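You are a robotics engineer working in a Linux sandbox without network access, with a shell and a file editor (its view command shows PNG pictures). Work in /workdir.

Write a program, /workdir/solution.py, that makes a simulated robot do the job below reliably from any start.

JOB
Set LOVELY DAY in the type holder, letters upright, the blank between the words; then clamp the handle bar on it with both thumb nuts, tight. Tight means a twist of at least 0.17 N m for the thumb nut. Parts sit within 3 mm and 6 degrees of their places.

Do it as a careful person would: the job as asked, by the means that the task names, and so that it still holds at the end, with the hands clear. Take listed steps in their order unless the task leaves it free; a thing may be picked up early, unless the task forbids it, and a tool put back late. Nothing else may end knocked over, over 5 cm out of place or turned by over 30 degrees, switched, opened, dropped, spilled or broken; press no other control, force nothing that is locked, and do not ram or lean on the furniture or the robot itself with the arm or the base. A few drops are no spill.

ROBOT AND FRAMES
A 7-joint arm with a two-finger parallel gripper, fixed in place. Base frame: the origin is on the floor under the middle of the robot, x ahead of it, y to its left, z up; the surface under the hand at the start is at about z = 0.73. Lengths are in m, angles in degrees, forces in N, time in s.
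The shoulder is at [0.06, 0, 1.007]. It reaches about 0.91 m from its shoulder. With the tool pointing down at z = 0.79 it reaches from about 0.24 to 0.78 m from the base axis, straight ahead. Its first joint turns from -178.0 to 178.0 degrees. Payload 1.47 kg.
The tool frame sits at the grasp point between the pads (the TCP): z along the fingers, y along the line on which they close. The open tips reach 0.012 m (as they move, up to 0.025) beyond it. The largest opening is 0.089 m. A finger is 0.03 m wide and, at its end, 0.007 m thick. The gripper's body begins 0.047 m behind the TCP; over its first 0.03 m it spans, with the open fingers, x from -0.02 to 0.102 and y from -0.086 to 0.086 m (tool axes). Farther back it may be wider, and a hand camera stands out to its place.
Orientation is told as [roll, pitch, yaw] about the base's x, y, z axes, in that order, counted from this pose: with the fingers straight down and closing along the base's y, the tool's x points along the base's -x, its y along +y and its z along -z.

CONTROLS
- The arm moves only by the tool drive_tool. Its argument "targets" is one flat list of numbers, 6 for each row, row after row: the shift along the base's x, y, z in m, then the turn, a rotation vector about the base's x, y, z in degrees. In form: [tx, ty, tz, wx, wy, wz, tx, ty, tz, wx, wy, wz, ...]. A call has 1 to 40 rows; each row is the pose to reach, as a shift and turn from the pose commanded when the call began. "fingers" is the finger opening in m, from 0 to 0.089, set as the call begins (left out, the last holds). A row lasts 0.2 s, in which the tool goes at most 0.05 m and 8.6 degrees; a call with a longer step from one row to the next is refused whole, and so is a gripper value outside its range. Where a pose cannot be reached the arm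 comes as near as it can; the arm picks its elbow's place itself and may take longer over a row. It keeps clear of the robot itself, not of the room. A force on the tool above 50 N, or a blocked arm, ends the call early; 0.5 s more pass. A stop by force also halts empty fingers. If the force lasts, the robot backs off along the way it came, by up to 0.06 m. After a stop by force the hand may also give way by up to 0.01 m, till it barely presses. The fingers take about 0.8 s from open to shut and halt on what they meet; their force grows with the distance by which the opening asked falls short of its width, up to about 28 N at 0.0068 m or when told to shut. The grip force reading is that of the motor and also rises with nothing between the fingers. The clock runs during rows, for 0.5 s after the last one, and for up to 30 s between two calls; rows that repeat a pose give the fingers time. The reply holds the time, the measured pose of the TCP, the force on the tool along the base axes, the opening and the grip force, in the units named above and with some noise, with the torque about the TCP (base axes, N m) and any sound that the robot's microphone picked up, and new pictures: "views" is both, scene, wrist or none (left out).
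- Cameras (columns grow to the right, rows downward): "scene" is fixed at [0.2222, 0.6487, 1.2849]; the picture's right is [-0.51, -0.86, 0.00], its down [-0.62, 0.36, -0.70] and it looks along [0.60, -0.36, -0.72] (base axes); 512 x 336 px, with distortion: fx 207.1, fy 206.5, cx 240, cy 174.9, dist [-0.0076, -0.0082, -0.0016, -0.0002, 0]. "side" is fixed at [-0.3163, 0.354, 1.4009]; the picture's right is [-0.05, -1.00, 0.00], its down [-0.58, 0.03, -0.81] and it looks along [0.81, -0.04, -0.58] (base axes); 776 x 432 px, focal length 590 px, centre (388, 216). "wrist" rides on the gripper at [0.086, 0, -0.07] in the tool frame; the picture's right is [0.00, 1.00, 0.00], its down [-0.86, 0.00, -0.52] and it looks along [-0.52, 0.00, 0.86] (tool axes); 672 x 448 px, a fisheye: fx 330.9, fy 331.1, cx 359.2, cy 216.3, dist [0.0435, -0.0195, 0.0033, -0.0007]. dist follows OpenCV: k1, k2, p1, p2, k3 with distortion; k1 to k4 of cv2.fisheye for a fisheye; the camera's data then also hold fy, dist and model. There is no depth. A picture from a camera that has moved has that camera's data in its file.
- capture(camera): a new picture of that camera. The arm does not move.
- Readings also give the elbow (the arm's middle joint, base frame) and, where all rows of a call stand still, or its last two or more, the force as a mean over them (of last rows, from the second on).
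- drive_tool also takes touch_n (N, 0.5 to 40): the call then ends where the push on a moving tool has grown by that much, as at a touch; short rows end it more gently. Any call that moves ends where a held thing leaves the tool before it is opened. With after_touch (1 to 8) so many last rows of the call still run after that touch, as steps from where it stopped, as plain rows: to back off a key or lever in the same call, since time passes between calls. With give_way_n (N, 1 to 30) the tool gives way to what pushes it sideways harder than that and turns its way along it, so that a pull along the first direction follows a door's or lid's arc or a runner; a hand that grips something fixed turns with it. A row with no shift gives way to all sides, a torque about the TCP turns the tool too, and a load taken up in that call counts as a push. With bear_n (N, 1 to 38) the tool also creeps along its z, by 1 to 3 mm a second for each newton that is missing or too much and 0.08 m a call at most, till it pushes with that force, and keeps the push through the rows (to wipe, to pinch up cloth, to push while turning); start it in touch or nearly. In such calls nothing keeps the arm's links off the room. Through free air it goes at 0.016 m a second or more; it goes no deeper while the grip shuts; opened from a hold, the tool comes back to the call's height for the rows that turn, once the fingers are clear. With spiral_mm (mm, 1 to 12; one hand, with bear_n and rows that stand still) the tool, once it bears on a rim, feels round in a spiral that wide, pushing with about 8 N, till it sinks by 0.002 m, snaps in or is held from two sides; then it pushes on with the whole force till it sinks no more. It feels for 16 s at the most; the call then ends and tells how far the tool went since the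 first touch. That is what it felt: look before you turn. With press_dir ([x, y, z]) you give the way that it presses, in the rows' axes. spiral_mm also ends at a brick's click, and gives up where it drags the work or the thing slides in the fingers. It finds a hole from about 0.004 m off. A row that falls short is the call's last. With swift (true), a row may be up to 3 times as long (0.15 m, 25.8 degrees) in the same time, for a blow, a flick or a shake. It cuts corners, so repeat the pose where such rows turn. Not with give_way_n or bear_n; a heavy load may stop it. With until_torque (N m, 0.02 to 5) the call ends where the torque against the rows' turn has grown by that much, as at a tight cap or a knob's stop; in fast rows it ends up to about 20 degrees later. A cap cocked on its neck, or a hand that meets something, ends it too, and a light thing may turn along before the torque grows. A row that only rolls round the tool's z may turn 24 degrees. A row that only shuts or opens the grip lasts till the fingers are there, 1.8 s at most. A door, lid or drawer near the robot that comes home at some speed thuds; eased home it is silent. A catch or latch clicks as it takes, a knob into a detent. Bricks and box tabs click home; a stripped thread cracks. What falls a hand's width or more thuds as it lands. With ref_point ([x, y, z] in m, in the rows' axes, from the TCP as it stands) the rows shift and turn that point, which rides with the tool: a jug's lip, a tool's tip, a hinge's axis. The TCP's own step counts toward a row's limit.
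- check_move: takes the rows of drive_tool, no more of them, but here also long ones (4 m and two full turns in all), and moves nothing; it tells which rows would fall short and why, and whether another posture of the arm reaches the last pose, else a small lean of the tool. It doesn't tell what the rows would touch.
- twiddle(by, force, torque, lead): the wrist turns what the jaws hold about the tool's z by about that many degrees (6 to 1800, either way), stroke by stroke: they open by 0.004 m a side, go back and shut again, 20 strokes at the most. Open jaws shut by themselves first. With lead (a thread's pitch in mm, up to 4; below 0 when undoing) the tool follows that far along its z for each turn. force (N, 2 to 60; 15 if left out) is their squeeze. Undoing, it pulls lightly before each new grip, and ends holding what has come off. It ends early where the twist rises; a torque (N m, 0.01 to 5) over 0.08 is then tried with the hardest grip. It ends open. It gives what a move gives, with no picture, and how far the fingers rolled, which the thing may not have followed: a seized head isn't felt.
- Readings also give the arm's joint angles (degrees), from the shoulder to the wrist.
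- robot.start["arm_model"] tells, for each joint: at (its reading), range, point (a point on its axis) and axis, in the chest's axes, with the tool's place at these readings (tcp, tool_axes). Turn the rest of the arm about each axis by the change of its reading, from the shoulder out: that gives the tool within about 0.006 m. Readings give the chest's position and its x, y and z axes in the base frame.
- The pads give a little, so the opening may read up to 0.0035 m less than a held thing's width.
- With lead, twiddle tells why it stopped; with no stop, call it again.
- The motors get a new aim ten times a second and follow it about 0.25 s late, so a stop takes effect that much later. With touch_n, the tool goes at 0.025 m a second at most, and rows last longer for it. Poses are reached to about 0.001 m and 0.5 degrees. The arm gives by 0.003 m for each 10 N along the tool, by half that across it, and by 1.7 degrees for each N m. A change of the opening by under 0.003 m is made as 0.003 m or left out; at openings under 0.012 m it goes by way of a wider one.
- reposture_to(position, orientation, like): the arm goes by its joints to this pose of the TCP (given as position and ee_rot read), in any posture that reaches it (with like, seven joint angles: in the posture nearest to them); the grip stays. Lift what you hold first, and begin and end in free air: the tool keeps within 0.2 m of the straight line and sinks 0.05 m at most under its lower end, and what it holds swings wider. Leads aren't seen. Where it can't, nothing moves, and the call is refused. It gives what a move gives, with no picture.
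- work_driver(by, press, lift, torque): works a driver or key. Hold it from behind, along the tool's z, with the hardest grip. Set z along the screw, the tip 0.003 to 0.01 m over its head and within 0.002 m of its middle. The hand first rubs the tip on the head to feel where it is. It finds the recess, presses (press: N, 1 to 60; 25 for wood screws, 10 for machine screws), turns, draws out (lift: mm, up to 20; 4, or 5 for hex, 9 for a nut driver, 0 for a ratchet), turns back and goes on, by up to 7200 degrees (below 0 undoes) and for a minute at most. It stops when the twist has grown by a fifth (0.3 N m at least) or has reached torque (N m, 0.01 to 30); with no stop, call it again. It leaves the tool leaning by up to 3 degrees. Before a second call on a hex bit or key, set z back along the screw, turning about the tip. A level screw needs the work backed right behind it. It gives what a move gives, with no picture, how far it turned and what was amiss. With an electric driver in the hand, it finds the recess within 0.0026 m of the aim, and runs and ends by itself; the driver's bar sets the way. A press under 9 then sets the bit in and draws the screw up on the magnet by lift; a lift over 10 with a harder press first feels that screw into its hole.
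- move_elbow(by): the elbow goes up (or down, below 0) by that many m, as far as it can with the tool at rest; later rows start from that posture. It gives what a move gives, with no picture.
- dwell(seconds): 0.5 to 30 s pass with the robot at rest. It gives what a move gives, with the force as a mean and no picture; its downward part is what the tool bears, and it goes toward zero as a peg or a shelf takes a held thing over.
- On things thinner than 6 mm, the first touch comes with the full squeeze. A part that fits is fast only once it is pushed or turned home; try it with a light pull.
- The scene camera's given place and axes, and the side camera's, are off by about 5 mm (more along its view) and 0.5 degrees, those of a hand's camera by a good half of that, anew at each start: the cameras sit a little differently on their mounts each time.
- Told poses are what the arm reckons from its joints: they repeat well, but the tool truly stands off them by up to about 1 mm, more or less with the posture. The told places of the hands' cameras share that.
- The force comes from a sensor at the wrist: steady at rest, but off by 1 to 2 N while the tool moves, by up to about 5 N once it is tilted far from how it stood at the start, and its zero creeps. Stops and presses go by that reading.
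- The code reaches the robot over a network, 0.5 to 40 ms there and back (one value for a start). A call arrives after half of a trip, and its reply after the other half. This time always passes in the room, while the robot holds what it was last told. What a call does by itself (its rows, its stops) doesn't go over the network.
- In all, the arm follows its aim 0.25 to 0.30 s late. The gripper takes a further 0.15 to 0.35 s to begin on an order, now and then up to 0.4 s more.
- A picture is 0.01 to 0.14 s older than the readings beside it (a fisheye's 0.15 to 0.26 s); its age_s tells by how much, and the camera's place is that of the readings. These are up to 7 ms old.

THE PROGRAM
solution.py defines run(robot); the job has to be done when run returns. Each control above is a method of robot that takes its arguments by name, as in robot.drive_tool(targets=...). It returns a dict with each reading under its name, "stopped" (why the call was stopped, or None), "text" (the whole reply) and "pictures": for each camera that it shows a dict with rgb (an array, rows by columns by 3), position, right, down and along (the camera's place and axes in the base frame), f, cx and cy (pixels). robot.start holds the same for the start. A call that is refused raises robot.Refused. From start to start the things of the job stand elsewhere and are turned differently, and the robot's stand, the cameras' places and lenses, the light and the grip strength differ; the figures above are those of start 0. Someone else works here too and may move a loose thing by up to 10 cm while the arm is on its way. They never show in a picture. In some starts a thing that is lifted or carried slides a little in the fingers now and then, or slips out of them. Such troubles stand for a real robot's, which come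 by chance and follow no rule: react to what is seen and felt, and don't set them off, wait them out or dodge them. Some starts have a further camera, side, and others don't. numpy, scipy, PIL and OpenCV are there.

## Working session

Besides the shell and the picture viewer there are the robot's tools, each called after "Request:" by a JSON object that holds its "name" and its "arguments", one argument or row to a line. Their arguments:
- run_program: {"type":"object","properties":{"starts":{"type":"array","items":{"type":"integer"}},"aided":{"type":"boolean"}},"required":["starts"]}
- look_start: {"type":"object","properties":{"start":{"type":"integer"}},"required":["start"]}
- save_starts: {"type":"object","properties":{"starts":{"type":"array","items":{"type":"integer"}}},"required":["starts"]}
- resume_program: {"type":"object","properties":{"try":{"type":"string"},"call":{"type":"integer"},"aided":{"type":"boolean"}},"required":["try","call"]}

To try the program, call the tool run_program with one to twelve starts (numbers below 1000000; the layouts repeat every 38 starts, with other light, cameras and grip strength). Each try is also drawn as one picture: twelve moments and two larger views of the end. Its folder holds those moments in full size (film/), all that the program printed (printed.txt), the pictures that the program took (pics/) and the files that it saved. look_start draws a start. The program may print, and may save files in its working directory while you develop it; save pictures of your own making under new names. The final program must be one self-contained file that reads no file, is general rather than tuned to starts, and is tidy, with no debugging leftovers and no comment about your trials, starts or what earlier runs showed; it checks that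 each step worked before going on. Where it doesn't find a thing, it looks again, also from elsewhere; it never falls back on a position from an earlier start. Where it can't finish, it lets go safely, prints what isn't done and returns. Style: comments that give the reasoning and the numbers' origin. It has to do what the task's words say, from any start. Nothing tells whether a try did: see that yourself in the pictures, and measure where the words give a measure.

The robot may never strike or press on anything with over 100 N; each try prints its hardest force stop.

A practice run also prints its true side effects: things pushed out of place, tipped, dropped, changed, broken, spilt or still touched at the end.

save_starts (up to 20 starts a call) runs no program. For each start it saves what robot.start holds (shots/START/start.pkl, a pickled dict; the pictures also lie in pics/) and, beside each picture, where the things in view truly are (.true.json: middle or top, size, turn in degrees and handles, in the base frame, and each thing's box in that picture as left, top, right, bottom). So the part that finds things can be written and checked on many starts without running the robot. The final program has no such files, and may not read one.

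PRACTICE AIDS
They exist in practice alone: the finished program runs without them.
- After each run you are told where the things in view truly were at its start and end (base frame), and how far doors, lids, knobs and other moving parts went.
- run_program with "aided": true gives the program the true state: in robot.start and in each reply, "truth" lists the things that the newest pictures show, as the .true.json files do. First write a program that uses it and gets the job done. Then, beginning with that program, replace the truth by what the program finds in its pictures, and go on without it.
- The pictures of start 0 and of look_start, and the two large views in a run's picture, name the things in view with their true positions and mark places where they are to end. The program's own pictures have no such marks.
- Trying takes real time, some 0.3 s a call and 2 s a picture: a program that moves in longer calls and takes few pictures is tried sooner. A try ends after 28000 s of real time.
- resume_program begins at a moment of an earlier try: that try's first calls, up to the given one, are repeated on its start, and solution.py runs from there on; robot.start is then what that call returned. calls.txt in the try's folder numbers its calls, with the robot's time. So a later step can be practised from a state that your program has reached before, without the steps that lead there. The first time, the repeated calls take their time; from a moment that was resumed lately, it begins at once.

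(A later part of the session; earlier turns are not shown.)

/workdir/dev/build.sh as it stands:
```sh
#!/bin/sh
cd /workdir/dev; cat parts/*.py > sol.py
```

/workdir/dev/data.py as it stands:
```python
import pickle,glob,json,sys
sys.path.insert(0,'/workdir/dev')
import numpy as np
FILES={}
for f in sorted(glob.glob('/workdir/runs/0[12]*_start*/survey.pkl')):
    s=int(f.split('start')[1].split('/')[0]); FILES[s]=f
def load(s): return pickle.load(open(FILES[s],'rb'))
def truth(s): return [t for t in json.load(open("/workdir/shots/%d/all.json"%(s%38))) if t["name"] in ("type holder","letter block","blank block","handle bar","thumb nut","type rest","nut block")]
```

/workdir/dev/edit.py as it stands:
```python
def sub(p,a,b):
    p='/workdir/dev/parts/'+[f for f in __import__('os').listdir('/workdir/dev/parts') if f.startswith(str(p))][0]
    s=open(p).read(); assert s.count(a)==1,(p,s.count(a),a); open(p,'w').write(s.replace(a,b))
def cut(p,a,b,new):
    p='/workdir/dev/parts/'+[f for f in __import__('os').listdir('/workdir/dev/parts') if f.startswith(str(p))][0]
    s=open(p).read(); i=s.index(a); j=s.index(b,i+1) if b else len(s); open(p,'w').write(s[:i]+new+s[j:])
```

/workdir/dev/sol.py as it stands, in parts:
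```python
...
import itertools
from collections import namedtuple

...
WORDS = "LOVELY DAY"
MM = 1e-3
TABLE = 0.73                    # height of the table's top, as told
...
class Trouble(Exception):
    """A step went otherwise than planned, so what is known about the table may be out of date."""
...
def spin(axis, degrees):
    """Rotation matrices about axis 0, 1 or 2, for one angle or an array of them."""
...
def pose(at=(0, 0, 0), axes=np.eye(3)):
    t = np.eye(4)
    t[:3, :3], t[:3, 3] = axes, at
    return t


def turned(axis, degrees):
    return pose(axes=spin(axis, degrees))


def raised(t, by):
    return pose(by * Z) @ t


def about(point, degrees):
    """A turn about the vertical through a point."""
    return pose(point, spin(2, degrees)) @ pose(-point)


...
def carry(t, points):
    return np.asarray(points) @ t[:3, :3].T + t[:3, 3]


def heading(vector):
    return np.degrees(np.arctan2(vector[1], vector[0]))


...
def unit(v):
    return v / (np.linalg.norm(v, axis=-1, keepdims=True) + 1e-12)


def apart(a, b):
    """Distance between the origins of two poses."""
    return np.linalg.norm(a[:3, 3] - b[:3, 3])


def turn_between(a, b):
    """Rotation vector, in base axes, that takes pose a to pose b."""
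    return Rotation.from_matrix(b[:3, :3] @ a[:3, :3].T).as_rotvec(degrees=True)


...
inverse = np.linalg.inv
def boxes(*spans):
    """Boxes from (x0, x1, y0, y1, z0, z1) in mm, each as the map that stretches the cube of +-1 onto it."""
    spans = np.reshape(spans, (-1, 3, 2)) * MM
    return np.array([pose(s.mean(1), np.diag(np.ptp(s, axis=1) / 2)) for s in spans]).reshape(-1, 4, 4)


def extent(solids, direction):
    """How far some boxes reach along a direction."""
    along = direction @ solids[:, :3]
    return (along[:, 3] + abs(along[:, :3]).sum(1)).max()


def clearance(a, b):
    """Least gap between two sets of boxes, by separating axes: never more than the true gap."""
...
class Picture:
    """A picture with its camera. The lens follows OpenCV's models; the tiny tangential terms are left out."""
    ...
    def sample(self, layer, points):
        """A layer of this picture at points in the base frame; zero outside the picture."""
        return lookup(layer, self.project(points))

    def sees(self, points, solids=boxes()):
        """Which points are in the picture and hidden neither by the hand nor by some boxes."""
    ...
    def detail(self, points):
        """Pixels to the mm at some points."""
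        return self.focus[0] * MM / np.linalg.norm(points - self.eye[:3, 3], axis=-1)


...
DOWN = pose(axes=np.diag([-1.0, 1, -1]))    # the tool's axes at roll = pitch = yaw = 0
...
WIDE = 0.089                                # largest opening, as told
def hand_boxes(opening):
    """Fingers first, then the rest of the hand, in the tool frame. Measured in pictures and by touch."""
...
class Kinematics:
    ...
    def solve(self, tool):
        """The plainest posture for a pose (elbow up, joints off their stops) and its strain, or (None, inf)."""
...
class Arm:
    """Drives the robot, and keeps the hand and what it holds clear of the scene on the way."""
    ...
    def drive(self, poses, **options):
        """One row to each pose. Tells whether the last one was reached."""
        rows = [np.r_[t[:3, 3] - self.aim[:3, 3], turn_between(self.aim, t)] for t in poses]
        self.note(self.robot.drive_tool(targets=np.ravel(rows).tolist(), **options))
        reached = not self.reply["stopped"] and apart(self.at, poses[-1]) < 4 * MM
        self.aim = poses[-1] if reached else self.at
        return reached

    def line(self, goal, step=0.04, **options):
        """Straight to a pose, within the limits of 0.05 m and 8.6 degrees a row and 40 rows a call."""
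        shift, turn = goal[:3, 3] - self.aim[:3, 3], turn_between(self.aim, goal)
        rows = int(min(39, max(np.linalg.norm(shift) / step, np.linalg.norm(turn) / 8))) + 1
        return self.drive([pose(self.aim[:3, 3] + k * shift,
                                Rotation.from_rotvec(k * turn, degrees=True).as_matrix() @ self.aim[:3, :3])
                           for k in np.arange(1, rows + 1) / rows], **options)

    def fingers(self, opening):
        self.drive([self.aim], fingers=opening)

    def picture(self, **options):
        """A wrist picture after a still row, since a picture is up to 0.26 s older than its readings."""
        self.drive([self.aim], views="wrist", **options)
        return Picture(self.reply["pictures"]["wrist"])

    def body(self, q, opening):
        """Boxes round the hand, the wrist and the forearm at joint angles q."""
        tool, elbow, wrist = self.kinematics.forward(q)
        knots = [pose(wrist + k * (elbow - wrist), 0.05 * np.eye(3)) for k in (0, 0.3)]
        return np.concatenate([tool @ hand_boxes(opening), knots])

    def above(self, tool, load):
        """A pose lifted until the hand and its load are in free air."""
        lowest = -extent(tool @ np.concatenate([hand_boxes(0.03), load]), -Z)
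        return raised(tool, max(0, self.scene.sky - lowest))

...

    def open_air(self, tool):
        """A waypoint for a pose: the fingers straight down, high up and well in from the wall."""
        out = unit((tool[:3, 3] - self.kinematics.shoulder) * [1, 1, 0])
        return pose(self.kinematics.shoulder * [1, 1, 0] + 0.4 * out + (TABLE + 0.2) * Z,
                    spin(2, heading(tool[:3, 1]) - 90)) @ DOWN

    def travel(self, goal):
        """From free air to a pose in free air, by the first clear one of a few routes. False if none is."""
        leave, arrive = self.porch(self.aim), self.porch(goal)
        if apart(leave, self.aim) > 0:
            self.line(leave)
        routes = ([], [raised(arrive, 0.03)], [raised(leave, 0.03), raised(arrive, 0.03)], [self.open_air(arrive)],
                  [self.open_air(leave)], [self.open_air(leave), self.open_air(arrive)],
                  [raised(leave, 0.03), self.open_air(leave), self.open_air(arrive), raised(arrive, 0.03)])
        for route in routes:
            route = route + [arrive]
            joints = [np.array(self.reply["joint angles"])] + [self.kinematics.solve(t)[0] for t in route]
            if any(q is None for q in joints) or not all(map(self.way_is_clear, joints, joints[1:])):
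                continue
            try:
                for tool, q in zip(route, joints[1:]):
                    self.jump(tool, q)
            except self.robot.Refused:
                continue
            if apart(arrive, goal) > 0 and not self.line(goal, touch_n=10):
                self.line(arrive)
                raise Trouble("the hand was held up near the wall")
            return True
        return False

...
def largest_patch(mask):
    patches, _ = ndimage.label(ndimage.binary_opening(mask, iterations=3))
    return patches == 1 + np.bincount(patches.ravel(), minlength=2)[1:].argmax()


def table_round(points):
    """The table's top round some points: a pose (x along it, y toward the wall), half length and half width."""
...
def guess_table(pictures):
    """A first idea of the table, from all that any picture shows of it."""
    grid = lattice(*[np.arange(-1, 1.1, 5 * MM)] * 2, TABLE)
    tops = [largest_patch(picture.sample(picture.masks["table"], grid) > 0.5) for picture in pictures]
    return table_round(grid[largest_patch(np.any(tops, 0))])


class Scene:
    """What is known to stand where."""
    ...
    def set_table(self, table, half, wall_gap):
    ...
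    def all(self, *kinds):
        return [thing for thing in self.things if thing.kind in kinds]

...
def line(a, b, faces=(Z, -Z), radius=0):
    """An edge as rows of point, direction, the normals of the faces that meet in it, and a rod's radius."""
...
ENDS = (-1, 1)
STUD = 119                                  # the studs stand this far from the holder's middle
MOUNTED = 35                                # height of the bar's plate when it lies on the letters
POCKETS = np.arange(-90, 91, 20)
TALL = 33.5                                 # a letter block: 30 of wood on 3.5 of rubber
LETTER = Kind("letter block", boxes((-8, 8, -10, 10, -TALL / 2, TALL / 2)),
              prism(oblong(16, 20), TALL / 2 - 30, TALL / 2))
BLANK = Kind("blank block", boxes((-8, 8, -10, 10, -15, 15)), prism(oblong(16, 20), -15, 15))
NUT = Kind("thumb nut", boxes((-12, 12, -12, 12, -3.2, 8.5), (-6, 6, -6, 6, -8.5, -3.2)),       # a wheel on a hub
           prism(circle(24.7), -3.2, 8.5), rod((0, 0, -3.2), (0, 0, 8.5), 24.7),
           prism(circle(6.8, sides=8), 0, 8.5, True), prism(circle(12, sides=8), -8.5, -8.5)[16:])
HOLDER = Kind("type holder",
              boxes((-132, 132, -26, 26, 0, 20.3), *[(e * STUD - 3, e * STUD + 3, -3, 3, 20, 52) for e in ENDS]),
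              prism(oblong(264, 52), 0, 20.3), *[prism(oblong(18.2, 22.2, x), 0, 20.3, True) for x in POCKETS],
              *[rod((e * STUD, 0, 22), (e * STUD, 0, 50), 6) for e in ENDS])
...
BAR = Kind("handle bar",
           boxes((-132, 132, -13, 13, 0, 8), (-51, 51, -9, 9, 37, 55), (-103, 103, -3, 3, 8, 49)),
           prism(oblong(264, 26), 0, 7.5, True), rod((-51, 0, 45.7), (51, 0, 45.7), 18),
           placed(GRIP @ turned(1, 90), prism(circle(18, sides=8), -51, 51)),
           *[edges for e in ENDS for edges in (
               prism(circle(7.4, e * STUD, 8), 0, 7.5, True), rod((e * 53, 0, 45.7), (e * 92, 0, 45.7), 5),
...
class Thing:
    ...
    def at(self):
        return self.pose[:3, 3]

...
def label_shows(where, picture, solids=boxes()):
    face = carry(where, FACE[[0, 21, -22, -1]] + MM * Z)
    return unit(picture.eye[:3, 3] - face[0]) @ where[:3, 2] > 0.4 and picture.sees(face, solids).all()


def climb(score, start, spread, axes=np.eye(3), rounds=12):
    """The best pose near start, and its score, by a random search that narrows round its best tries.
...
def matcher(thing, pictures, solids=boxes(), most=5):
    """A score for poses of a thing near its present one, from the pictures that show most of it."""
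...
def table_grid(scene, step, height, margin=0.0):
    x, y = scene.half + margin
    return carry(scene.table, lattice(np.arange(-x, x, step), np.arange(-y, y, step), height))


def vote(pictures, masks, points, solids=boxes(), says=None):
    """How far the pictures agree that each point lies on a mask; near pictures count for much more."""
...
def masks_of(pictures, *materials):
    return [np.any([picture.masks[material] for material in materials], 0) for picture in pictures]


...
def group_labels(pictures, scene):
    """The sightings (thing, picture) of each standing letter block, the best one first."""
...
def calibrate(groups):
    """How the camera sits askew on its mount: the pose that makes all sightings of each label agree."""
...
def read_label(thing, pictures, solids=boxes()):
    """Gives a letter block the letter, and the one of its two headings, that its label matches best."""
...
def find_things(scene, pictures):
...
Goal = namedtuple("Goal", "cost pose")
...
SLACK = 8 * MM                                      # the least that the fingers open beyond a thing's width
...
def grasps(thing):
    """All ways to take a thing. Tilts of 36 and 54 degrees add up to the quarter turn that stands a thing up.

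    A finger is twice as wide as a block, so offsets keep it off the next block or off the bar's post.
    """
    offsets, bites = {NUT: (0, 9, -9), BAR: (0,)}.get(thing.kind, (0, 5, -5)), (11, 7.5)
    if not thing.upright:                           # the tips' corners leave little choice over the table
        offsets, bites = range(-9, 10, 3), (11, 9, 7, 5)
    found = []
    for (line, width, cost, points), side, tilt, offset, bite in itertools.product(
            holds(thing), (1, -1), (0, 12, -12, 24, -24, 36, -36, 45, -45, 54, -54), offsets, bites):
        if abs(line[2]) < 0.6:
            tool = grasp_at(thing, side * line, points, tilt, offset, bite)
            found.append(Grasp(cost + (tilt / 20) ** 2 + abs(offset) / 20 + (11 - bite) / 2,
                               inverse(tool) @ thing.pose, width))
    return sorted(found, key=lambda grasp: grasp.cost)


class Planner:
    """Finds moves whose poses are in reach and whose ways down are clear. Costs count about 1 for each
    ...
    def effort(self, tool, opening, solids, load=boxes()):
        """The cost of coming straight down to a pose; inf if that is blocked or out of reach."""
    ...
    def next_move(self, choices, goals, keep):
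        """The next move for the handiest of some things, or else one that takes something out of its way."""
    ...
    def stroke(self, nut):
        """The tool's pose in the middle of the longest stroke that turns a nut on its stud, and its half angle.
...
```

```bash
cd /workdir/dev; export OMP_NUM_THREADS=1 OPENBLAS_NUM_THREADS=1
cat > parts/70_job.py <<'E'
# ---------------------------------------------------------------- looking

class Eyes:
    """Takes the pictures and keeps the scene up to date."""

    def __init__(self, robot, scene, arm):
        self.scene, self.arm = scene, arm
        self.first = [Picture(data) for data in robot.start["pictures"].values()]
        self.lens = carry(inverse(arm.at), robot.start["pictures"]["wrist"]["position"])
        self.askew = None                   # the camera's true pose in its told one, once that is known

    def picture(self):
        picture = self.arm.picture()
        picture.eye = picture.told if self.askew is None else picture.told @ self.askew
        return picture

    def look(self, target, facing, slant, distance):
        """A picture of a point, taken toward a heading and slanting that much from the vertical, or None.

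        The aim is 16 degrees off the tool's z, in the part of the picture that the fingers leave free.
        A view that is out of reach or too near the wall is tried again from nearer the robot.
        """
        arm, scene = self.arm, self.scene
        axes = pose(axes=spin(2, facing) @ spin(1, 16 - slant)) @ DOWN
        lens = target + distance * spin(2, facing) @ spin(1, -slant) @ Z
        inward = unit((arm.kinematics.shoulder + 0.25 * scene.table[:3, 1] - lens) * [1, 1, 0])
        for back, swing in itertools.product(np.arange(0, 0.25, 0.03), (0, 25, -25)):
            tool = pose(lens + back * inward, spin(2, swing)) @ axes @ pose(-self.lens)
            q, strain = arm.kinematics.solve(tool)
            if strain < 4:
                body = arm.body(q, arm.width)
                if (clearance(body, scene.wall) > 36 * MM and clearance(body, scene.solids()) > 15 * MM
                        and -extent(body, -Z) > scene.sky and arm.travel(tool)):
                    return self.picture()
        return None

    def overview(self):
        """The fixed cameras may miss an end of the table, so the hand looks at both from high up.

        Seen from afar, the table may seem up to 35 mm wider than it is, so the wall is taken to be nearer.
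        """
        scene = self.scene
        scene.set_table(*guess_table(self.first), wall_gap=-10 * MM)
        ahead = heading(scene.table[:3, 1])
        more = [self.look(spin(2, ahead + side) @ [0.5, 0, TABLE], ahead + 180, 5, 0.38) for side in (25, -25)]
        scene.set_table(*guess_table(self.first + [p for p in more if p]), wall_gap=-10 * MM)

    def sweep(self, passes):
        """Passes along the table, each at a depth (-1 front, 1 back), toward a heading and at a slant."""
        table, (length, width) = self.scene.table, self.scene.half
        foot = carry(inverse(table), self.arm.kinematics.shoulder)[0]
        stops = np.linspace(min(length - 0.1, foot + 0.5) - 0.04, max(-length + 0.1, foot - 0.45) + 0.04, 5)
        pictures = [self.look(carry(table, (along, depth * width, 0)), heading(table[:3, 0]) + facing, slant, 0.27)
                    for k, (depth, facing, slant) in enumerate(passes) for along in stops[::(-1) ** k]]
        return [picture for picture in pictures if picture]

    def survey(self, is_complete):
        """Finds everything anew. Three directions keep any part from hiding behind another; if a part is
        missing all the same, three more follow."""
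        scene, pictures = self.scene, []
        self.arm.fingers(WIDE)
        if self.askew is None:
            self.overview()
        for passes in ([(0.6, -90, 0), (-0.45, 0, 20), (0.15, 180, 20)], [(-0.7, -90, 0), (0.4, 0, 5), (-0.5, 180, 5)]):
            pictures += self.sweep(passes)
            if self.askew is None:
                for _ in range(2):          # with a rough correction, more of the sightings are matched up
                    askew = calibrate(group_labels(pictures, scene))
                    for picture in pictures:
                        picture.eye = picture.told @ askew
                grid = table_grid(scene, 2 * MM, 0, 0.06)
                top = largest_patch(vote(pictures, masks_of(pictures, "table"), grid) > 0.5)
                scene.set_table(*table_round(grid[top]), wall_gap=13 * MM)      # measured: 15 to 17 mm
                self.askew = askew
            scene.things = find_things(scene, pictures)
            if is_complete():
                return
        raise Trouble("not all the parts are in sight")

    def glance(self):
        """A picture from where the hand is. Bare table in the place of a part means that someone moved it."""
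        picture = self.picture()
        for thing in self.scene.things:
            core = carry(thing.solids[int(thing.kind is BAR)], list(itertools.product((-0.6, 0, 0.6), repeat=3)))
            core = core[picture.sees(core, self.arm.at @ self.arm.load) & (picture.detail(core) > 0.8)]
            if len(core) > 12 and picture.sample(picture.masks["bare"], core).mean() > 0.6:
                raise Trouble(f"the {thing.kind.name} is no longer where it was")
        return picture

    def refit(self, thing, pictures, spread, axes=np.eye(3)):
        """The pose of a thing near its supposed one, as some pictures show it."""
        hiding = self.scene.solids(but=(thing,))[1:]
        if thing in self.scene.things:
            hiding = np.concatenate([hiding, self.arm.at @ self.arm.load])
        where, match = climb(matcher(thing, pictures, hiding), thing.pose, spread, axes)
        labelled = thing.letter and any(label_shows(thing.pose, picture, hiding) for picture in pictures)
        if match < (0.65 if labelled else 0.33):
            raise Trouble(f"the {thing.kind.name} is not where it should be")
        return where


# ---------------------------------------------------------------- handling

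class Hand:
    """Picks things up and puts them down. All that goes down goes slowly and stops at a touch of a few newtons."""

    def __init__(self, scene, arm, eyes, planner):
        self.scene, self.arm, self.eyes, self.planner = scene, arm, eyes, planner
        self.held = None                    # the thing in the fingers, with the pose from which it was taken
        self.grasp = None

    def hover(self, tool):
        if not self.arm.travel(self.arm.above(tool, self.arm.load)):
            raise Trouble("the arm finds no way through the air")
        self.check_grip()

    def lower(self, tool, force=4):
        """Goes down to a pose; tells how far short of it a touch ended the move."""
        arm = self.arm
        arm.line(raised(tool, max(0, arm.aim[2, 3] - tool[2, 3] - 10 * MM)), touch_n=force) and arm.line(tool, touch_n=force)
        return arm.at[2, 3] - tool[2, 3]

    def rise(self):
        self.arm.line(self.arm.above(self.arm.aim, self.arm.load), step=0.015)
        self.check_grip()

    def holding(self):
        """The pads give, so the opening reads up to 3.5 mm less than the width."""
        return self.held is not None and -3.5 * MM < self.arm.width - self.grasp.width < 2 * MM

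    def check_grip(self):
        if self.held and not self.holding():
            raise Trouble(f"the {self.held.kind.name} is not in the fingers")

    def opening(self, tool, width, but):
        """The wider of two openings, where the neighbours leave room for it."""
        solids = self.scene.solids(but=(but,))
        wide, narrow = (self.planner.effort(tool, width + k * SLACK, solids) for k in (2, 1))
        return width + SLACK * (2 if wide < narrow + 0.6 else 1)

    def pick(self, thing, grasp):
        arm, tool = self.arm, thing.pose @ inverse(grasp.grip)
        arm.fingers(self.opening(tool, grasp.width, thing))
        self.hover(tool)
        spin_doubt = 0 if thing.kind is NUT and thing.upright else 1 if thing.kind is BAR else 3
        thing.pose = self.eyes.refit(thing, [self.eyes.glance()], [1.5, 1.5, 0, 0, 0, spin_doubt])
        tool = thing.pose @ inverse(grasp.grip)
        short = self.lower(tool)
        if short > 3 * MM:
            raise Trouble(f"the fingers met something beside the {thing.kind.name}")
        if arm.reply["stopped"]:            # a tip is on the table
            arm.line(raised(arm.at, 1.5 * MM))
        arm.fingers(0)
        grip = raised(inverse(tool) @ thing.pose, 0)
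        self.held, self.grasp = thing, grasp._replace(grip=inverse(raised(tool, arm.at[2, 3] - tool[2, 3])) @ thing.pose)
        self.scene.things.remove(thing)
        arm.load = self.grasp.grip @ thing.kind.solids
        self.check_grip()
        self.rise()

    def regard(self, picture):
        """Measures how the held thing sits between the pads, where it can slide and swivel. Tells if it has."""
        arm, held = self.arm, self.held
        supposed = Thing(held.kind, arm.at @ self.grasp.grip, held.letter)
        spread = [1.5, 0, 1.5, 2, 1.5, 0] if held.kind is BAR else [1.5, 0, 1.5, 0, 4, 0]
        seen = self.eyes.refit(supposed, [picture], spread, arm.at[:3, :3])
        slid = apart(seen, supposed.pose) > 2 * MM or np.linalg.norm(turn_between(seen, supposed.pose)) > 5
        if slid:
            self.grasp = self.grasp._replace(grip=inverse(arm.at) @ seen)
            arm.load = self.grasp.grip @ held.kind.solids
        return slid

    def release(self, where):
        arm, thing = self.arm, self.held
        arm.fingers(self.opening(arm.at, self.grasp.width, None))
        self.held, arm.load, thing.pose = None, boxes(), where
        self.scene.things.append(thing)
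        self.rise()

    def tool_for(self, goal, slid):
        """The tool's pose that brings the held thing to a goal; after a slide it has to be checked anew."""
        tool = goal @ inverse(self.grasp.grip)
        if slid and self.planner.effort(tool, self.grasp.width + SLACK, self.scene.solids(), self.arm.load) == np.inf:
            raise Trouble(f"the {self.held.kind.name} has slid too far in the fingers")
        return tool

    def park(self, goal):
        """Puts the held thing down on the table and makes sure that it stays as it was put."""
        thing = self.held
        self.hover(goal @ inverse(self.grasp.grip))
        if self.lower(raised(self.tool_for(goal, self.regard(self.eyes.glance())), -MM)) > 5 * MM:
            raise Trouble(f"something is in the way under the {thing.kind.name}")
        self.release(raised(goal, TABLE + extent(goal @ thing.kind.solids, -Z)))
        picture = self.eyes.glance()
        thing.pose = self.eyes.refit(thing, [picture], [1.5, 1.5, 0, 0, 0, 3])
        if thing.kind is BLANK and thing.pose[2, 2] < -0.9:
            thing.pose = thing.pose @ turned(0, 180)
        if thing.kind is LETTER and thing.upright and not thing.letter:
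            read_label(thing, [picture])
            if not thing.letter:
                raise Trouble("a label can't be read")

    def let_go(self):
        """After a mishap: what is still held goes back where it came from, and the hand into free air."""
        arm = self.arm
        if self.holding():
            tool = self.held.pose @ inverse(self.grasp.grip)
            try:
                self.rise()
                self.hover(tool)
            except Trouble:
                tool = raised(arm.aim, TABLE + extent(arm.aim @ arm.load, -Z))
            if self.holding():
                self.lower(tool)
        self.held, arm.load = None, boxes()
        arm.fingers(min(WIDE, max(arm.width + SLACK, 0.02)))
        self.rise()


E
cat > parts/80_job.py <<'E'
# ---------------------------------------------------------------- the job

FLOOR = 1                       # mm: a seated block stands this high, on the floor of its pocket
ENGAGED, HOME = 57, 51.3        # mm: the middle of a nut that has dropped onto its thread, and of one on the plate
PITCH = 1 * MM
TIGHT = 0.25                    # N m: the 0.17 asked for, and room for the sensor's doubt of 0.03 twice over


class Job:
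    def __init__(self, robot):
        self.scene = Scene()
        self.arm = Arm(robot, self.scene)
        self.eyes = Eyes(robot, self.scene, self.arm)
        self.planner = Planner(self.scene, self.arm)
        self.hand = Hand(self.scene, self.arm, self.eyes, self.planner)
        self.to_do = ["setting the type", "laying the handle bar on it", "starting the thumb nuts", "tightening them"]

    # ------------------------------------------------------------ what stands where

    @property
    def holder(self):
        return self.scene.all(HOLDER)[0]

    def seat(self, k):
        return self.holder.pose @ pose(np.array([POCKETS[k], 0, FLOOR + (15 if WORDS[k] == " " else TALL / 2)]) * MM)

    def on_stud(self, end, height):
        return self.holder.pose @ pose(np.array([end * STUD, 0, height]) * MM)

    def blocks_for(self, k):
        return [t for t in self.scene.all(LETTER, BLANK) if (t.letter if t.kind is LETTER else " ") == WORDS[k]]

    def block_in(self, k):
        """The right block, if it sits in a pocket the right way round."""
        for thing in self.blocks_for(k):
            along = thing.pose[:3, 0] @ self.holder.pose[:3, 0]
            if thing.upright and apart(thing.pose, self.seat(k)) < 3 * MM and (
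                    abs(along) if thing.kind is BLANK else along) > np.cos(np.radians(6)):
                return thing
        return None

    def bar_on(self):
        mounted = raised(self.holder.pose, MOUNTED * MM)
        return next((t for t in self.scene.all(BAR) if apart(t.pose, mounted) < 3 * MM
                     and abs(t.pose[:3, 0] @ mounted[:3, 1]) < 0.02), None)

    def nut_on(self, end):
        return next((t for t in self.scene.all(NUT) if t.pose[2, 2] > 0.95 and t.at[2] > TABLE + 45 * MM
                     and np.hypot(*(t.at - self.on_stud(end, 0)[:3, 3])[:2]) < 3 * MM), None)

    def mounted(self):
        """Everything that is in its place on the holder."""
        things = [*map(self.block_in, range(len(WORDS))), self.bar_on(), *map(self.nut_on, ENDS)]
        return [thing for thing in things if thing]

    def take_stock(self):
        """After a survey: settles which way the text runs, and tells whether all parts have been found."""
        scene = self.scene
        if [len(scene.all(kind)) for kind in (HOLDER, BAR, NUT)] != [1, 1, 2]:
            return False
        # The holder is alike at both ends. The text is to be upright for the robot, unless it has been begun.
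        ways = []
        for _ in ENDS:
            self.holder.pose = self.holder.pose @ turned(2, 180)
            ways.append((len(self.mounted()) + 0.1 * self.holder.pose[:3, 1] @ self.holder.at, self.holder.pose))
        self.holder.pose = max(ways, key=lambda way: way[0])[1]
        if self.bar_on() and "setting the type" not in self.to_do:      # the bar now hides the proofread type
            scene.things = [t for t in scene.things if t.kind not in (LETTER, BLANK)]
            return True
        letters = Counter(t.letter for t in scene.all(LETTER) if t.letter)
        return len(scene.all(LETTER)) == len(WORDS) - 1 and len(scene.all(BLANK)) == 1 and letters <= Counter(WORDS)

    def find_holder(self, picture):
        """Refits the holder, with all that is on it, and gives the correction."""
        change = self.eyes.refit(self.holder, [picture], [0.8, 0.8, 0, 0, 0, 0.3]) @ inverse(self.holder.pose)
        for thing in self.mounted() + [self.holder]:
            thing.pose = change @ thing.pose
        return change

    # ------------------------------------------------------------ bringing parts to the holder

    def fetch(self, choices, goals):
        """Regrasps and clears the way as needed, and ends holding one of some things; gives the goal for it."""
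        for _ in range(6):
            move = self.planner.next_move(choices, goals, self.mounted())
            self.hand.pick(move.thing, move.grasp)
            if any(move.goal is goal.pose for goal in goals):
                return move.goal
            self.hand.park(move.goal)
            if not goals and move.thing.upright and move.thing in choices:
                return None
        raise Trouble(f"the {choices[0].kind.name} can't be got into a good grasp")

    def insert(self, goal, short_by):
        """Lowers the held thing to a goal on the holder. If it lands on a rim, it is lifted and aimed afresh."""
        hand = self.hand
        hand.hover(goal @ inverse(hand.grasp.grip))
        for nudge in ((0, 0), (0, 0), (1, 0), (-1, 0), (0, 1), (0, -1)):
            picture = self.eyes.glance()
            goal = self.find_holder(picture) @ goal
            tool = pose(self.holder.pose[:3, :2] @ nudge * MM) @ hand.tool_for(goal, hand.regard(picture))
            short = hand.lower(raised(tool, -MM)) - MM
            hand.check_grip()
            if short < short_by:
                return goal
            hand.rise()
        raise Trouble(f"the {hand.held.kind.name} does not go into its place")

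    def confirm(self, thing, spread, is_in_place):
        picture = self.eyes.glance()
        self.find_holder(picture)
        thing.pose = self.eyes.refit(thing, [picture], spread)
        if not is_in_place():
            raise Trouble(f"the {thing.kind.name} has not settled in its place")

    def set_type(self):
        for thing in self.scene.all(LETTER):
            if not thing.letter:            # a label is read once its block stands upright
                self.fetch([thing], [])
        if not self.take_stock():
            raise Trouble("the labels do not spell the words")
        for k in range(len(WORDS)):
            if self.block_in(k):
                continue
            # Where the fingers have no room beside the neighbours, a block is let go part of the way in.
            goals = [Goal(cost, raised(self.seat(k), up * MM) @ turned(2, turn))
                     for cost, up in ((0, 0), (4, 9), (5, 12.5)) for turn in ((0, 180) if WORDS[k] == " " else (0,))]
            goal = self.fetch([t for t in self.blocks_for(k) if t not in self.mounted()], goals)
            thing, up = self.hand.held, goal[2, 3] - self.seat(k)[2, 3]
            goal = self.insert(goal, 15 * MM - up)      # the rim is 19 mm above the seat
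            self.hand.release(raised(goal, -up))
            self.confirm(thing, [0.5, 0.5, 1, 0, 0, 1.5], lambda: self.block_in(k))

    def proofread(self):
        """Reads the whole line from both ends, and measures that each block is down in its pocket."""
        self.arm.fingers(WIDE)
        along = heading(self.holder.pose[:3, 0])
        pictures = [self.eyes.look(carry(self.holder.pose, (x * MM, 0, 0.034)), along + facing, 15, 0.2)
                    for x, facing in ((-40, 180), (40, 0))]
        pictures = [picture for picture in pictures if picture]
        for k in range(len(WORDS)):
            thing = self.block_in(k)
            thing.pose = self.eyes.refit(thing, pictures, [0.5, 0.5, 1, 0, 0, 1.5])
            if thing.kind is LETTER:
                read_label(thing, pictures)
            if not self.block_in(k):
                raise Trouble("the line does not read as it should")

    def mount_bar(self):
        goals = [Goal(0, raised(self.holder.pose, MOUNTED * MM) @ turned(2, turn)) for turn in (0, 180)]
        goal = self.fetch(self.scene.all(BAR), goals)
        bar = self.hand.held
        self.hand.release(self.insert(goal, 4 * MM))
        self.confirm(bar, [0.5, 0.5, 0.5, 0, 0, 0.2], self.bar_on)

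    def start_nut(self, end):
        goals = [Goal(0, self.on_stud(end, ENGAGED) @ turned(2, turn)) for turn in range(0, 360, 20)]
        goal = self.fetch([t for t in self.scene.all(NUT) if t not in self.mounted()], goals)
        nut = self.hand.held
        self.hand.release(self.insert(goal, 5 * MM))
        self.confirm(nut, [0.5, 0.5, 1, 0, 0, 0], lambda: self.nut_on(end))

    # ------------------------------------------------------------ turning the nuts

    def nut_height(self, end):
        """How far a nut is above the plate, as seen from where the hand is."""
        nut, picture = self.nut_on(end), self.eyes.glance()
        self.find_holder(picture)
        nut.pose = self.on_stud(end, (nut.at[2] - TABLE) / MM)
        nut.pose = self.eyes.refit(nut, [picture], [0, 0, 1.5, 0, 0, 0])
        return nut.at[2] - TABLE - HOME * MM

    def twist(self, nut):
        """The torque that a nut holds against the hand: the one about the TCP, and that of the force on its lever."""
        return self.arm.reply["moment"][2] + np.cross(self.arm.at[:3, 3] - nut.at, self.arm.force)[2]

    def turn_nut(self, end, most, torque, swift):
        """Turns a nut on, stroke by stroke, by at most some degrees or until it holds a torque.

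        Gives the degrees turned and the last torque.
        """
        arm, hand, nut = self.arm, self.hand, self.nut_on(end)
        low = Thing(NUT, self.on_stud(end, HOME))
        middle, half = self.planner.stroke(nut)
        arm.fingers(24 * MM + SLACK)
        hand.hover(about(nut.at, half) @ middle)
        before = nut.at.copy()
        self.nut_height(end)
        middle = pose(nut.at - before) @ middle
        if hand.lower(about(nut.at, half) @ middle) > 3 * MM:
            raise Trouble("the fingers met something beside a thumb nut")

        def swing(first, last, step):
            """A still row, in which the fingers shut or open, then rows round the stud."""
            angles = np.linspace(first, last, int(np.ceil(abs(last - first) / step)) + 1)
            return [arm.aim] + [about(nut.at, angle) @ middle for angle in angles[1:]]

        done = twist = 0
        while done < most and twist < torque:
            free = self.twist(nut)
            if swift:
                arm.drive(swing(half, -half, 24), fingers=0, swift=True)
            else:
                arm.drive(swing(half, -half, 3), fingers=0, until_torque=torque)
            angle = np.clip(turn_between(middle, arm.at)[2], -half, half)
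            if not -3.5 * MM < arm.width - 24 * MM < 2 * MM:
                raise Trouble("a thumb nut is not in the fingers")
            twist = self.twist(nut)
            if not swift:
                arm.drive([arm.aim] * 2)
                twist = self.twist(nut)
                arm.drive([arm.aim] * 2, fingers=24 * MM + SLACK)
                free = self.twist(nut)
            twist -= free
            done += half - angle
            sunk = -PITCH * (half - angle) / 360
            middle, nut.pose = raised(middle, sunk), raised(nut.pose, sunk)
            if not arm.drive(swing(angle, half, 24), fingers=24 * MM + SLACK, swift=True):
                raise Trouble("the hand was held up beside a thumb nut")
        hand.rise()
        return done, twist

    def tighten(self):
        """A nut that is tightened alone levers the bar up at the other end, so both go down in step."""
        for end in ENDS:
            nut = self.nut_on(end)
            self.turn_nut(end, (nut.at[2] - TABLE - (HOME + 0.7) * MM) / PITCH * 360, 0.1, swift=True)
            if self.nut_height(end) > 2.5 * MM:
                raise Trouble("a thumb nut has not gone down its thread")
        for end in ENDS:
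            self.turn_nut(end, 900, 0.08, swift=False)
        for _ in range(3):
            results = [self.turn_nut(end, 900, TIGHT, swift=False) for end in ENDS]
            if all(done < 20 and twist >= TIGHT for done, twist in results[:1]) and results[1][1] >= TIGHT:
                return
        raise Trouble("the thumb nuts do not get tight")

    # ------------------------------------------------------------ the whole

    def work(self):
        """Surveys the table and does whatever is still to do."""
        self.eyes.survey(self.take_stock)
        if not self.bar_on():
            self.set_type()
            self.proofread()
            self.to_do = self.to_do[-3:]
            self.mount_bar()
        self.to_do = self.to_do[-2:]
        for end in ENDS:
            if not self.nut_on(end):
                self.start_nut(end)
        self.to_do = self.to_do[-1:]
        self.tighten()
        self.to_do = []


def run(robot):
    job = Job(robot)
    for mishaps in range(MISHAPS):
        try:
            job.work()
            break
        except (Trouble, robot.Refused) as trouble:
            print(f"Looking again: {trouble}.")
            job.hand.let_go()
            job.planner.whim = mishaps
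    job.arm.line(raised(job.arm.aim, 0.05))
    print("Not done: " + ", ".join(job.to_do) + "." if job.to_do else "Done: the type is set and clamped.")


MISHAPS = 8
E
python3 - <<'E'
from edit import *
sub(10,'from collections import namedtuple','from collections import Counter, namedtuple')
sub(20,'''            "slate"''','''            "bare": (red > -0.08) & (red < 0.1) & (abs(blue) < 0.06),      # table beyond all doubt
            "slate"''')
cut(30,'    def picture(self','    def body','''    def picture(self):
        """A wrist picture after a still row, since a picture is up to 0.26 s older than its readings."""
        self.drive([self.aim], views="wrist")
        return Picture(self.reply["pictures"]["wrist"], self.at @ hand_boxes(self.width))

''')
cut(30,'    def open_air','    def travel','''    def open_air(self, tool):
        """A waypoint for a pose: the fingers straight down, over the table, well in from the wall and its ends."""
        table = self.scene.table
        foot, along = carry(inverse(table), [self.kinematics.shoulder, tool[:3, 3]])[:, 0]
        return pose(carry(table, (foot + 0.6 * (along - foot), -0.07, 0.17)), spin(2, heading(tool[:3, 1]) - 90)) @ DOWN

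''')
sub(30,'''            except self.robot.Refused:
                continue
''','''            except self.robot.Refused:
                if tool is arrive:
                    return False
                continue
''')
sub(65,"(0, 5, -5)","(0, 6, -6)")
E
sh build.sh
cat > trace.py <<'E'
"""dev only: prints what the job does"""
import sys,pickle,time; sys.path.insert(0,'/workdir/dev')
import sol; from sol import *
np.set_printoptions(precision=1,suppress=True,linewidth=220,floatmode='fixed')
J=None
def clock(): return J.arm.reply['clock']
def say(*a): print('%5.0f'%clock(),*a,flush=True)
def nm(t): return t.letter or {'letter block':'?','blank block':'_'}.get(t.kind.name,t.kind.name.split()[-1])
def tilt(t): return np.degrees(np.arccos(np.clip(-t[2,2],-1,1)))
def wrapm(cls,name,after=None,before=None):
    f=getattr(cls,name)
    def g(self,*a,**k):
        c=before(self,*a,**k) if before else None
        r=f(self,*a,**k)
        if after: after(self,r,c,*a,**k)
        return r
    setattr(cls,name,g)
def setj(self,r,c,*a):
    global J; J=self
wrapm(Job,'__init__',setj)
last={}
_climb=sol.climb
def climb2(*a,**k):
    r=_climb(*a,**k); last['r']=r; return r
sol.climb=climb2
_refit=Eyes.refit
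def refit(self,thing,pictures,spread,axes=np.eye(3)):
    w0=thing.pose.copy()
    try: return _refit(self,thing,pictures,spread,axes)
    finally:
        w,m=last['r']; held=thing not in self.scene.things
        say('   %s %s m %.2f d %s r %s'%('inhand' if held else 'refit',nm(thing),m,(w[:3,3]-w0[:3,3])@axes*1e3,turn_between(w0,w)@axes))
Eyes.refit=refit
wrapm(Hand,'pick',lambda s,r,c,t,g:say('   width %.1f'%(s.arm.width*1e3)),lambda s,t,g:say('PICK',nm(t),t.at*1e3,'tilt %.0f'%tilt(t.pose@inverse(g.grip)),'grip',g.grip[:3,3]*1e3,'w',g.width))
wrapm(Hand,'lower',lambda s,r,c,t,**k:say('   lower short %.1f xy %s tilt %.0f'%(r*1e3,(s.arm.at[:2,3]-t[:2,3])*1e3,tilt(t)),s.arm.force,s.arm.reply['stopped'] or ''))
wrapm(Hand,'park',None,lambda s,g:say('PARK',g[:3,3]*1e3))
wrapm(Job,'insert',None,lambda s,g,b:say('INSERT %.0f'%(b*1e3)))
wrapm(Job,'turn_nut',lambda s,r,c,*a,**k:say('TURNED',a,k,'%.0f %.3f'%r))
wrapm(Job,'nut_height',lambda s,r,c,*a:say('   height %.1f'%(r*1e3)))
_ft=sol.find_things
def ft(scene,pictures):
    r=_ft(scene,pictures); say('SURVEY',len(pictures),' '.join(nm(t)+('' if t.upright else '~') for t in r))
    return r
sol.find_things=ft
_tw=Job.twist
def tw(self,nut):
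    r=_tw(self,nut); last.setdefault('tw',[]).append('%.2f'%r); return r
Job.twist=tw
wrapm(Job,'turn_nut',lambda s,r,c,*a,**k:say('   twists',' '.join(last.pop('tw',[]))))
_let=Hand.let_go
def let(self):
    say('LET GO',self.arm.width,self.arm.reply['stopped']); return _let(self)
Hand.let_go=let
E
cat > ../solution.py <<'E'
import sys; sys.path.insert(0,'/workdir/dev')
import importlib.util as u
sp=u.spec_from_file_location('devtrace','/workdir/dev/trace.py'); m=u.module_from_spec(sp); sp.loader.exec_module(m)
import sol
sol.MISHAPS=2
run=sol.run
E
python3 -c "import sys; sys.path.insert(0,'/workdir'); import solution"
```

```text
(no output)
```

Request:
{"name": "run_program", "arguments": {
  "starts": [39]
}}

```text
start 39: the program ran to its end; ended at 218 s after 102 calls; force stops 0; side effects: none; picture: runs/021_start39/film.png
truly, at the start (base frame, m): type holder middle [0.562, 0.221, 0.756], turned -45.0 degrees; letter block middle [0.613, 0.321, 0.747], turned -59.0 degrees; letter block middle [0.347, 0.208, 0.747], turned 132.0 degrees; letter block middle [0.685, 0.094, 0.747], turned 80.0 degrees; blank block middle [0.266, 0.415, 0.745], turned 35.0 degrees; letter block middle [0.519, 0.183, 0.747], turned 141.0 degrees; letter block middle [0.366, 0.258, 0.747], turned 161.0 degrees; letter block middle [0.56, 0.111, 0.747], turned -180.0 degrees; letter block middle [0.554, 0.348, 0.747], turned 139.0 degrees; letter block middle [0.513, 0.491, 0.747], turned -179.0 degrees; letter block middle [0.538, 0.06, 0.747], turned -81.0 degrees; handle bar middle [0.74, 0.215, 0.757], turned 141.0 degrees; thumb nut middle [0.853, 0.058, 0.738], turned -133.0 degrees; thumb nut middle [0.602, -0.009, 0.738], turned 162.0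 degrees; type rest middle [0.408, 0.391, 0.739], turned -45.0 degrees
truly, at the end (base frame, m): type holder middle [0.562, 0.221, 0.756], turned -45.0 degrees; letter block middle [0.613, 0.321, 0.747], turned -59.0 degrees; letter block middle [0.347, 0.208, 0.747], turned 132.0 degrees; letter block middle [0.685, 0.094, 0.747], turned 80.0 degrees; blank block middle [0.266, 0.415, 0.745], turned 35.0 degrees; letter block middle [0.519, 0.183, 0.747], turned 141.0 degrees; letter block middle [0.366, 0.258, 0.747], turned 161.0 degrees; letter block middle [0.515, 0.268, 0.759], turned -45.0 degrees; letter block middle [0.554, 0.348, 0.747], turned 139.0 degrees; letter block middle [0.513, 0.491, 0.747], turned -179.0 degrees; letter block middle [0.499, 0.284, 0.748], turned -45.0 degrees; handle bar middle [0.74, 0.215, 0.757], turned 141.0 degrees; thumb nut middle [0.853, 0.058, 0.738], turned -133.0 degrees; thumb nut middle [0.602, -0.009, 0.738], turned 162.0 degrees; type rest middle [0.408, 0.391, 0.739], turned -45.0 degrees; nut block middle [0.744, 0.055, 0.741], turned -45.0 degrees
   55 SURVEY 15 holder rest block bar L Y D L V E Y O A nut nut _
   55 PICK L [537.3  61.8 746.7] tilt 0 grip [ 0.0 -0.0 30.8] w 0.02
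   91    refit L m 0.98 d [ 0.1 -0.3  0.0] r [ 0.0  0.0 -0.1]
   96    lower short 0.2 xy [-0.0 -0.0] tilt 0 [ 0.0 -0.3  0.2] 
   99    width 20.2
   99 INSERT 15
  101    refit holder m 0.62 d [ 0.2 -0.1  0.0] r [ 0.0  0.0 -0.2]
  101    inhand L m 0.52 d [-1.7  0.0  2.5] r [-0.0  3.2  0.0]
  107    lower short 14.1 xy [-0.5  0.5] tilt 3 [-0.2 -0.3  0.2] stopped in row 3: the force on the tool changed by as much as was asked; the commanded pose now lies on the row's line, as far along as the tool got
  110    refit holder m 0.60 d [-0.0 -0.1  0.0] r [ 0.0  0.0 -0.0]
  110    refit L m 0.99 d [ 0.7 -0.6  1.5] r [0.0 0.0 0.2]
  110 PICK O [559.0 112.2 746.7] tilt 0 grip [ 0.0 -0.0 30.8] w 0.02
  114    refit O m 0.98 d [ 0.0 -0.2  0.0] r [ 0.0  0.0 -0.1]
  119    lower short -0.4 xy [-0.1 -0.1] tilt 0 [ 0.2 -0.3 -0.1] 
  122    width 20.2
  122 INSERT 15
  126    refit holder m 0.57 d [ 0.0 -0.3  0.0] r [ 0.0  0.0 -0.1]
  126    inhand O m 0.51 d [-2.7  0.0  3.5] r [-0.0  2.6  0.0]
  131    lower short 14.6 xy [0.4 0.2] tilt 3 [-0.3 -0.6  0.9] stopped in row 3: the force on the tool changed by as much as was asked; the commanded pose now lies on the row's line, as far along as the tool got
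  135    refit holder m 0.60 d [-0.3  0.3  0.0] r [0.0 0.0 0.1]
  135    refit O m 0.11 d [-0.5  1.5 -1.4] r [0.0 0.0 2.0]
Looking again: the letter block is not where it should be.
  135 LET GO 0.036 None
  181 SURVEY 15 holder rest block bar L Y V D E Y L A O nut nut _
  181 PICK O [512.9 260.2 746.7] tilt 0 grip [ 0.0  0.0 30.8] w 0.02
  215    refit O m 0.25 d [-4.7  6.5  0.0] r [  0.0   0.0 -38.1]
Looking again: the letter block is not where it should be.
  215 LET GO 0.0356 None
Not done: setting the type, laying the handle bar on it, starting the thumb nuts, tightening them.
```

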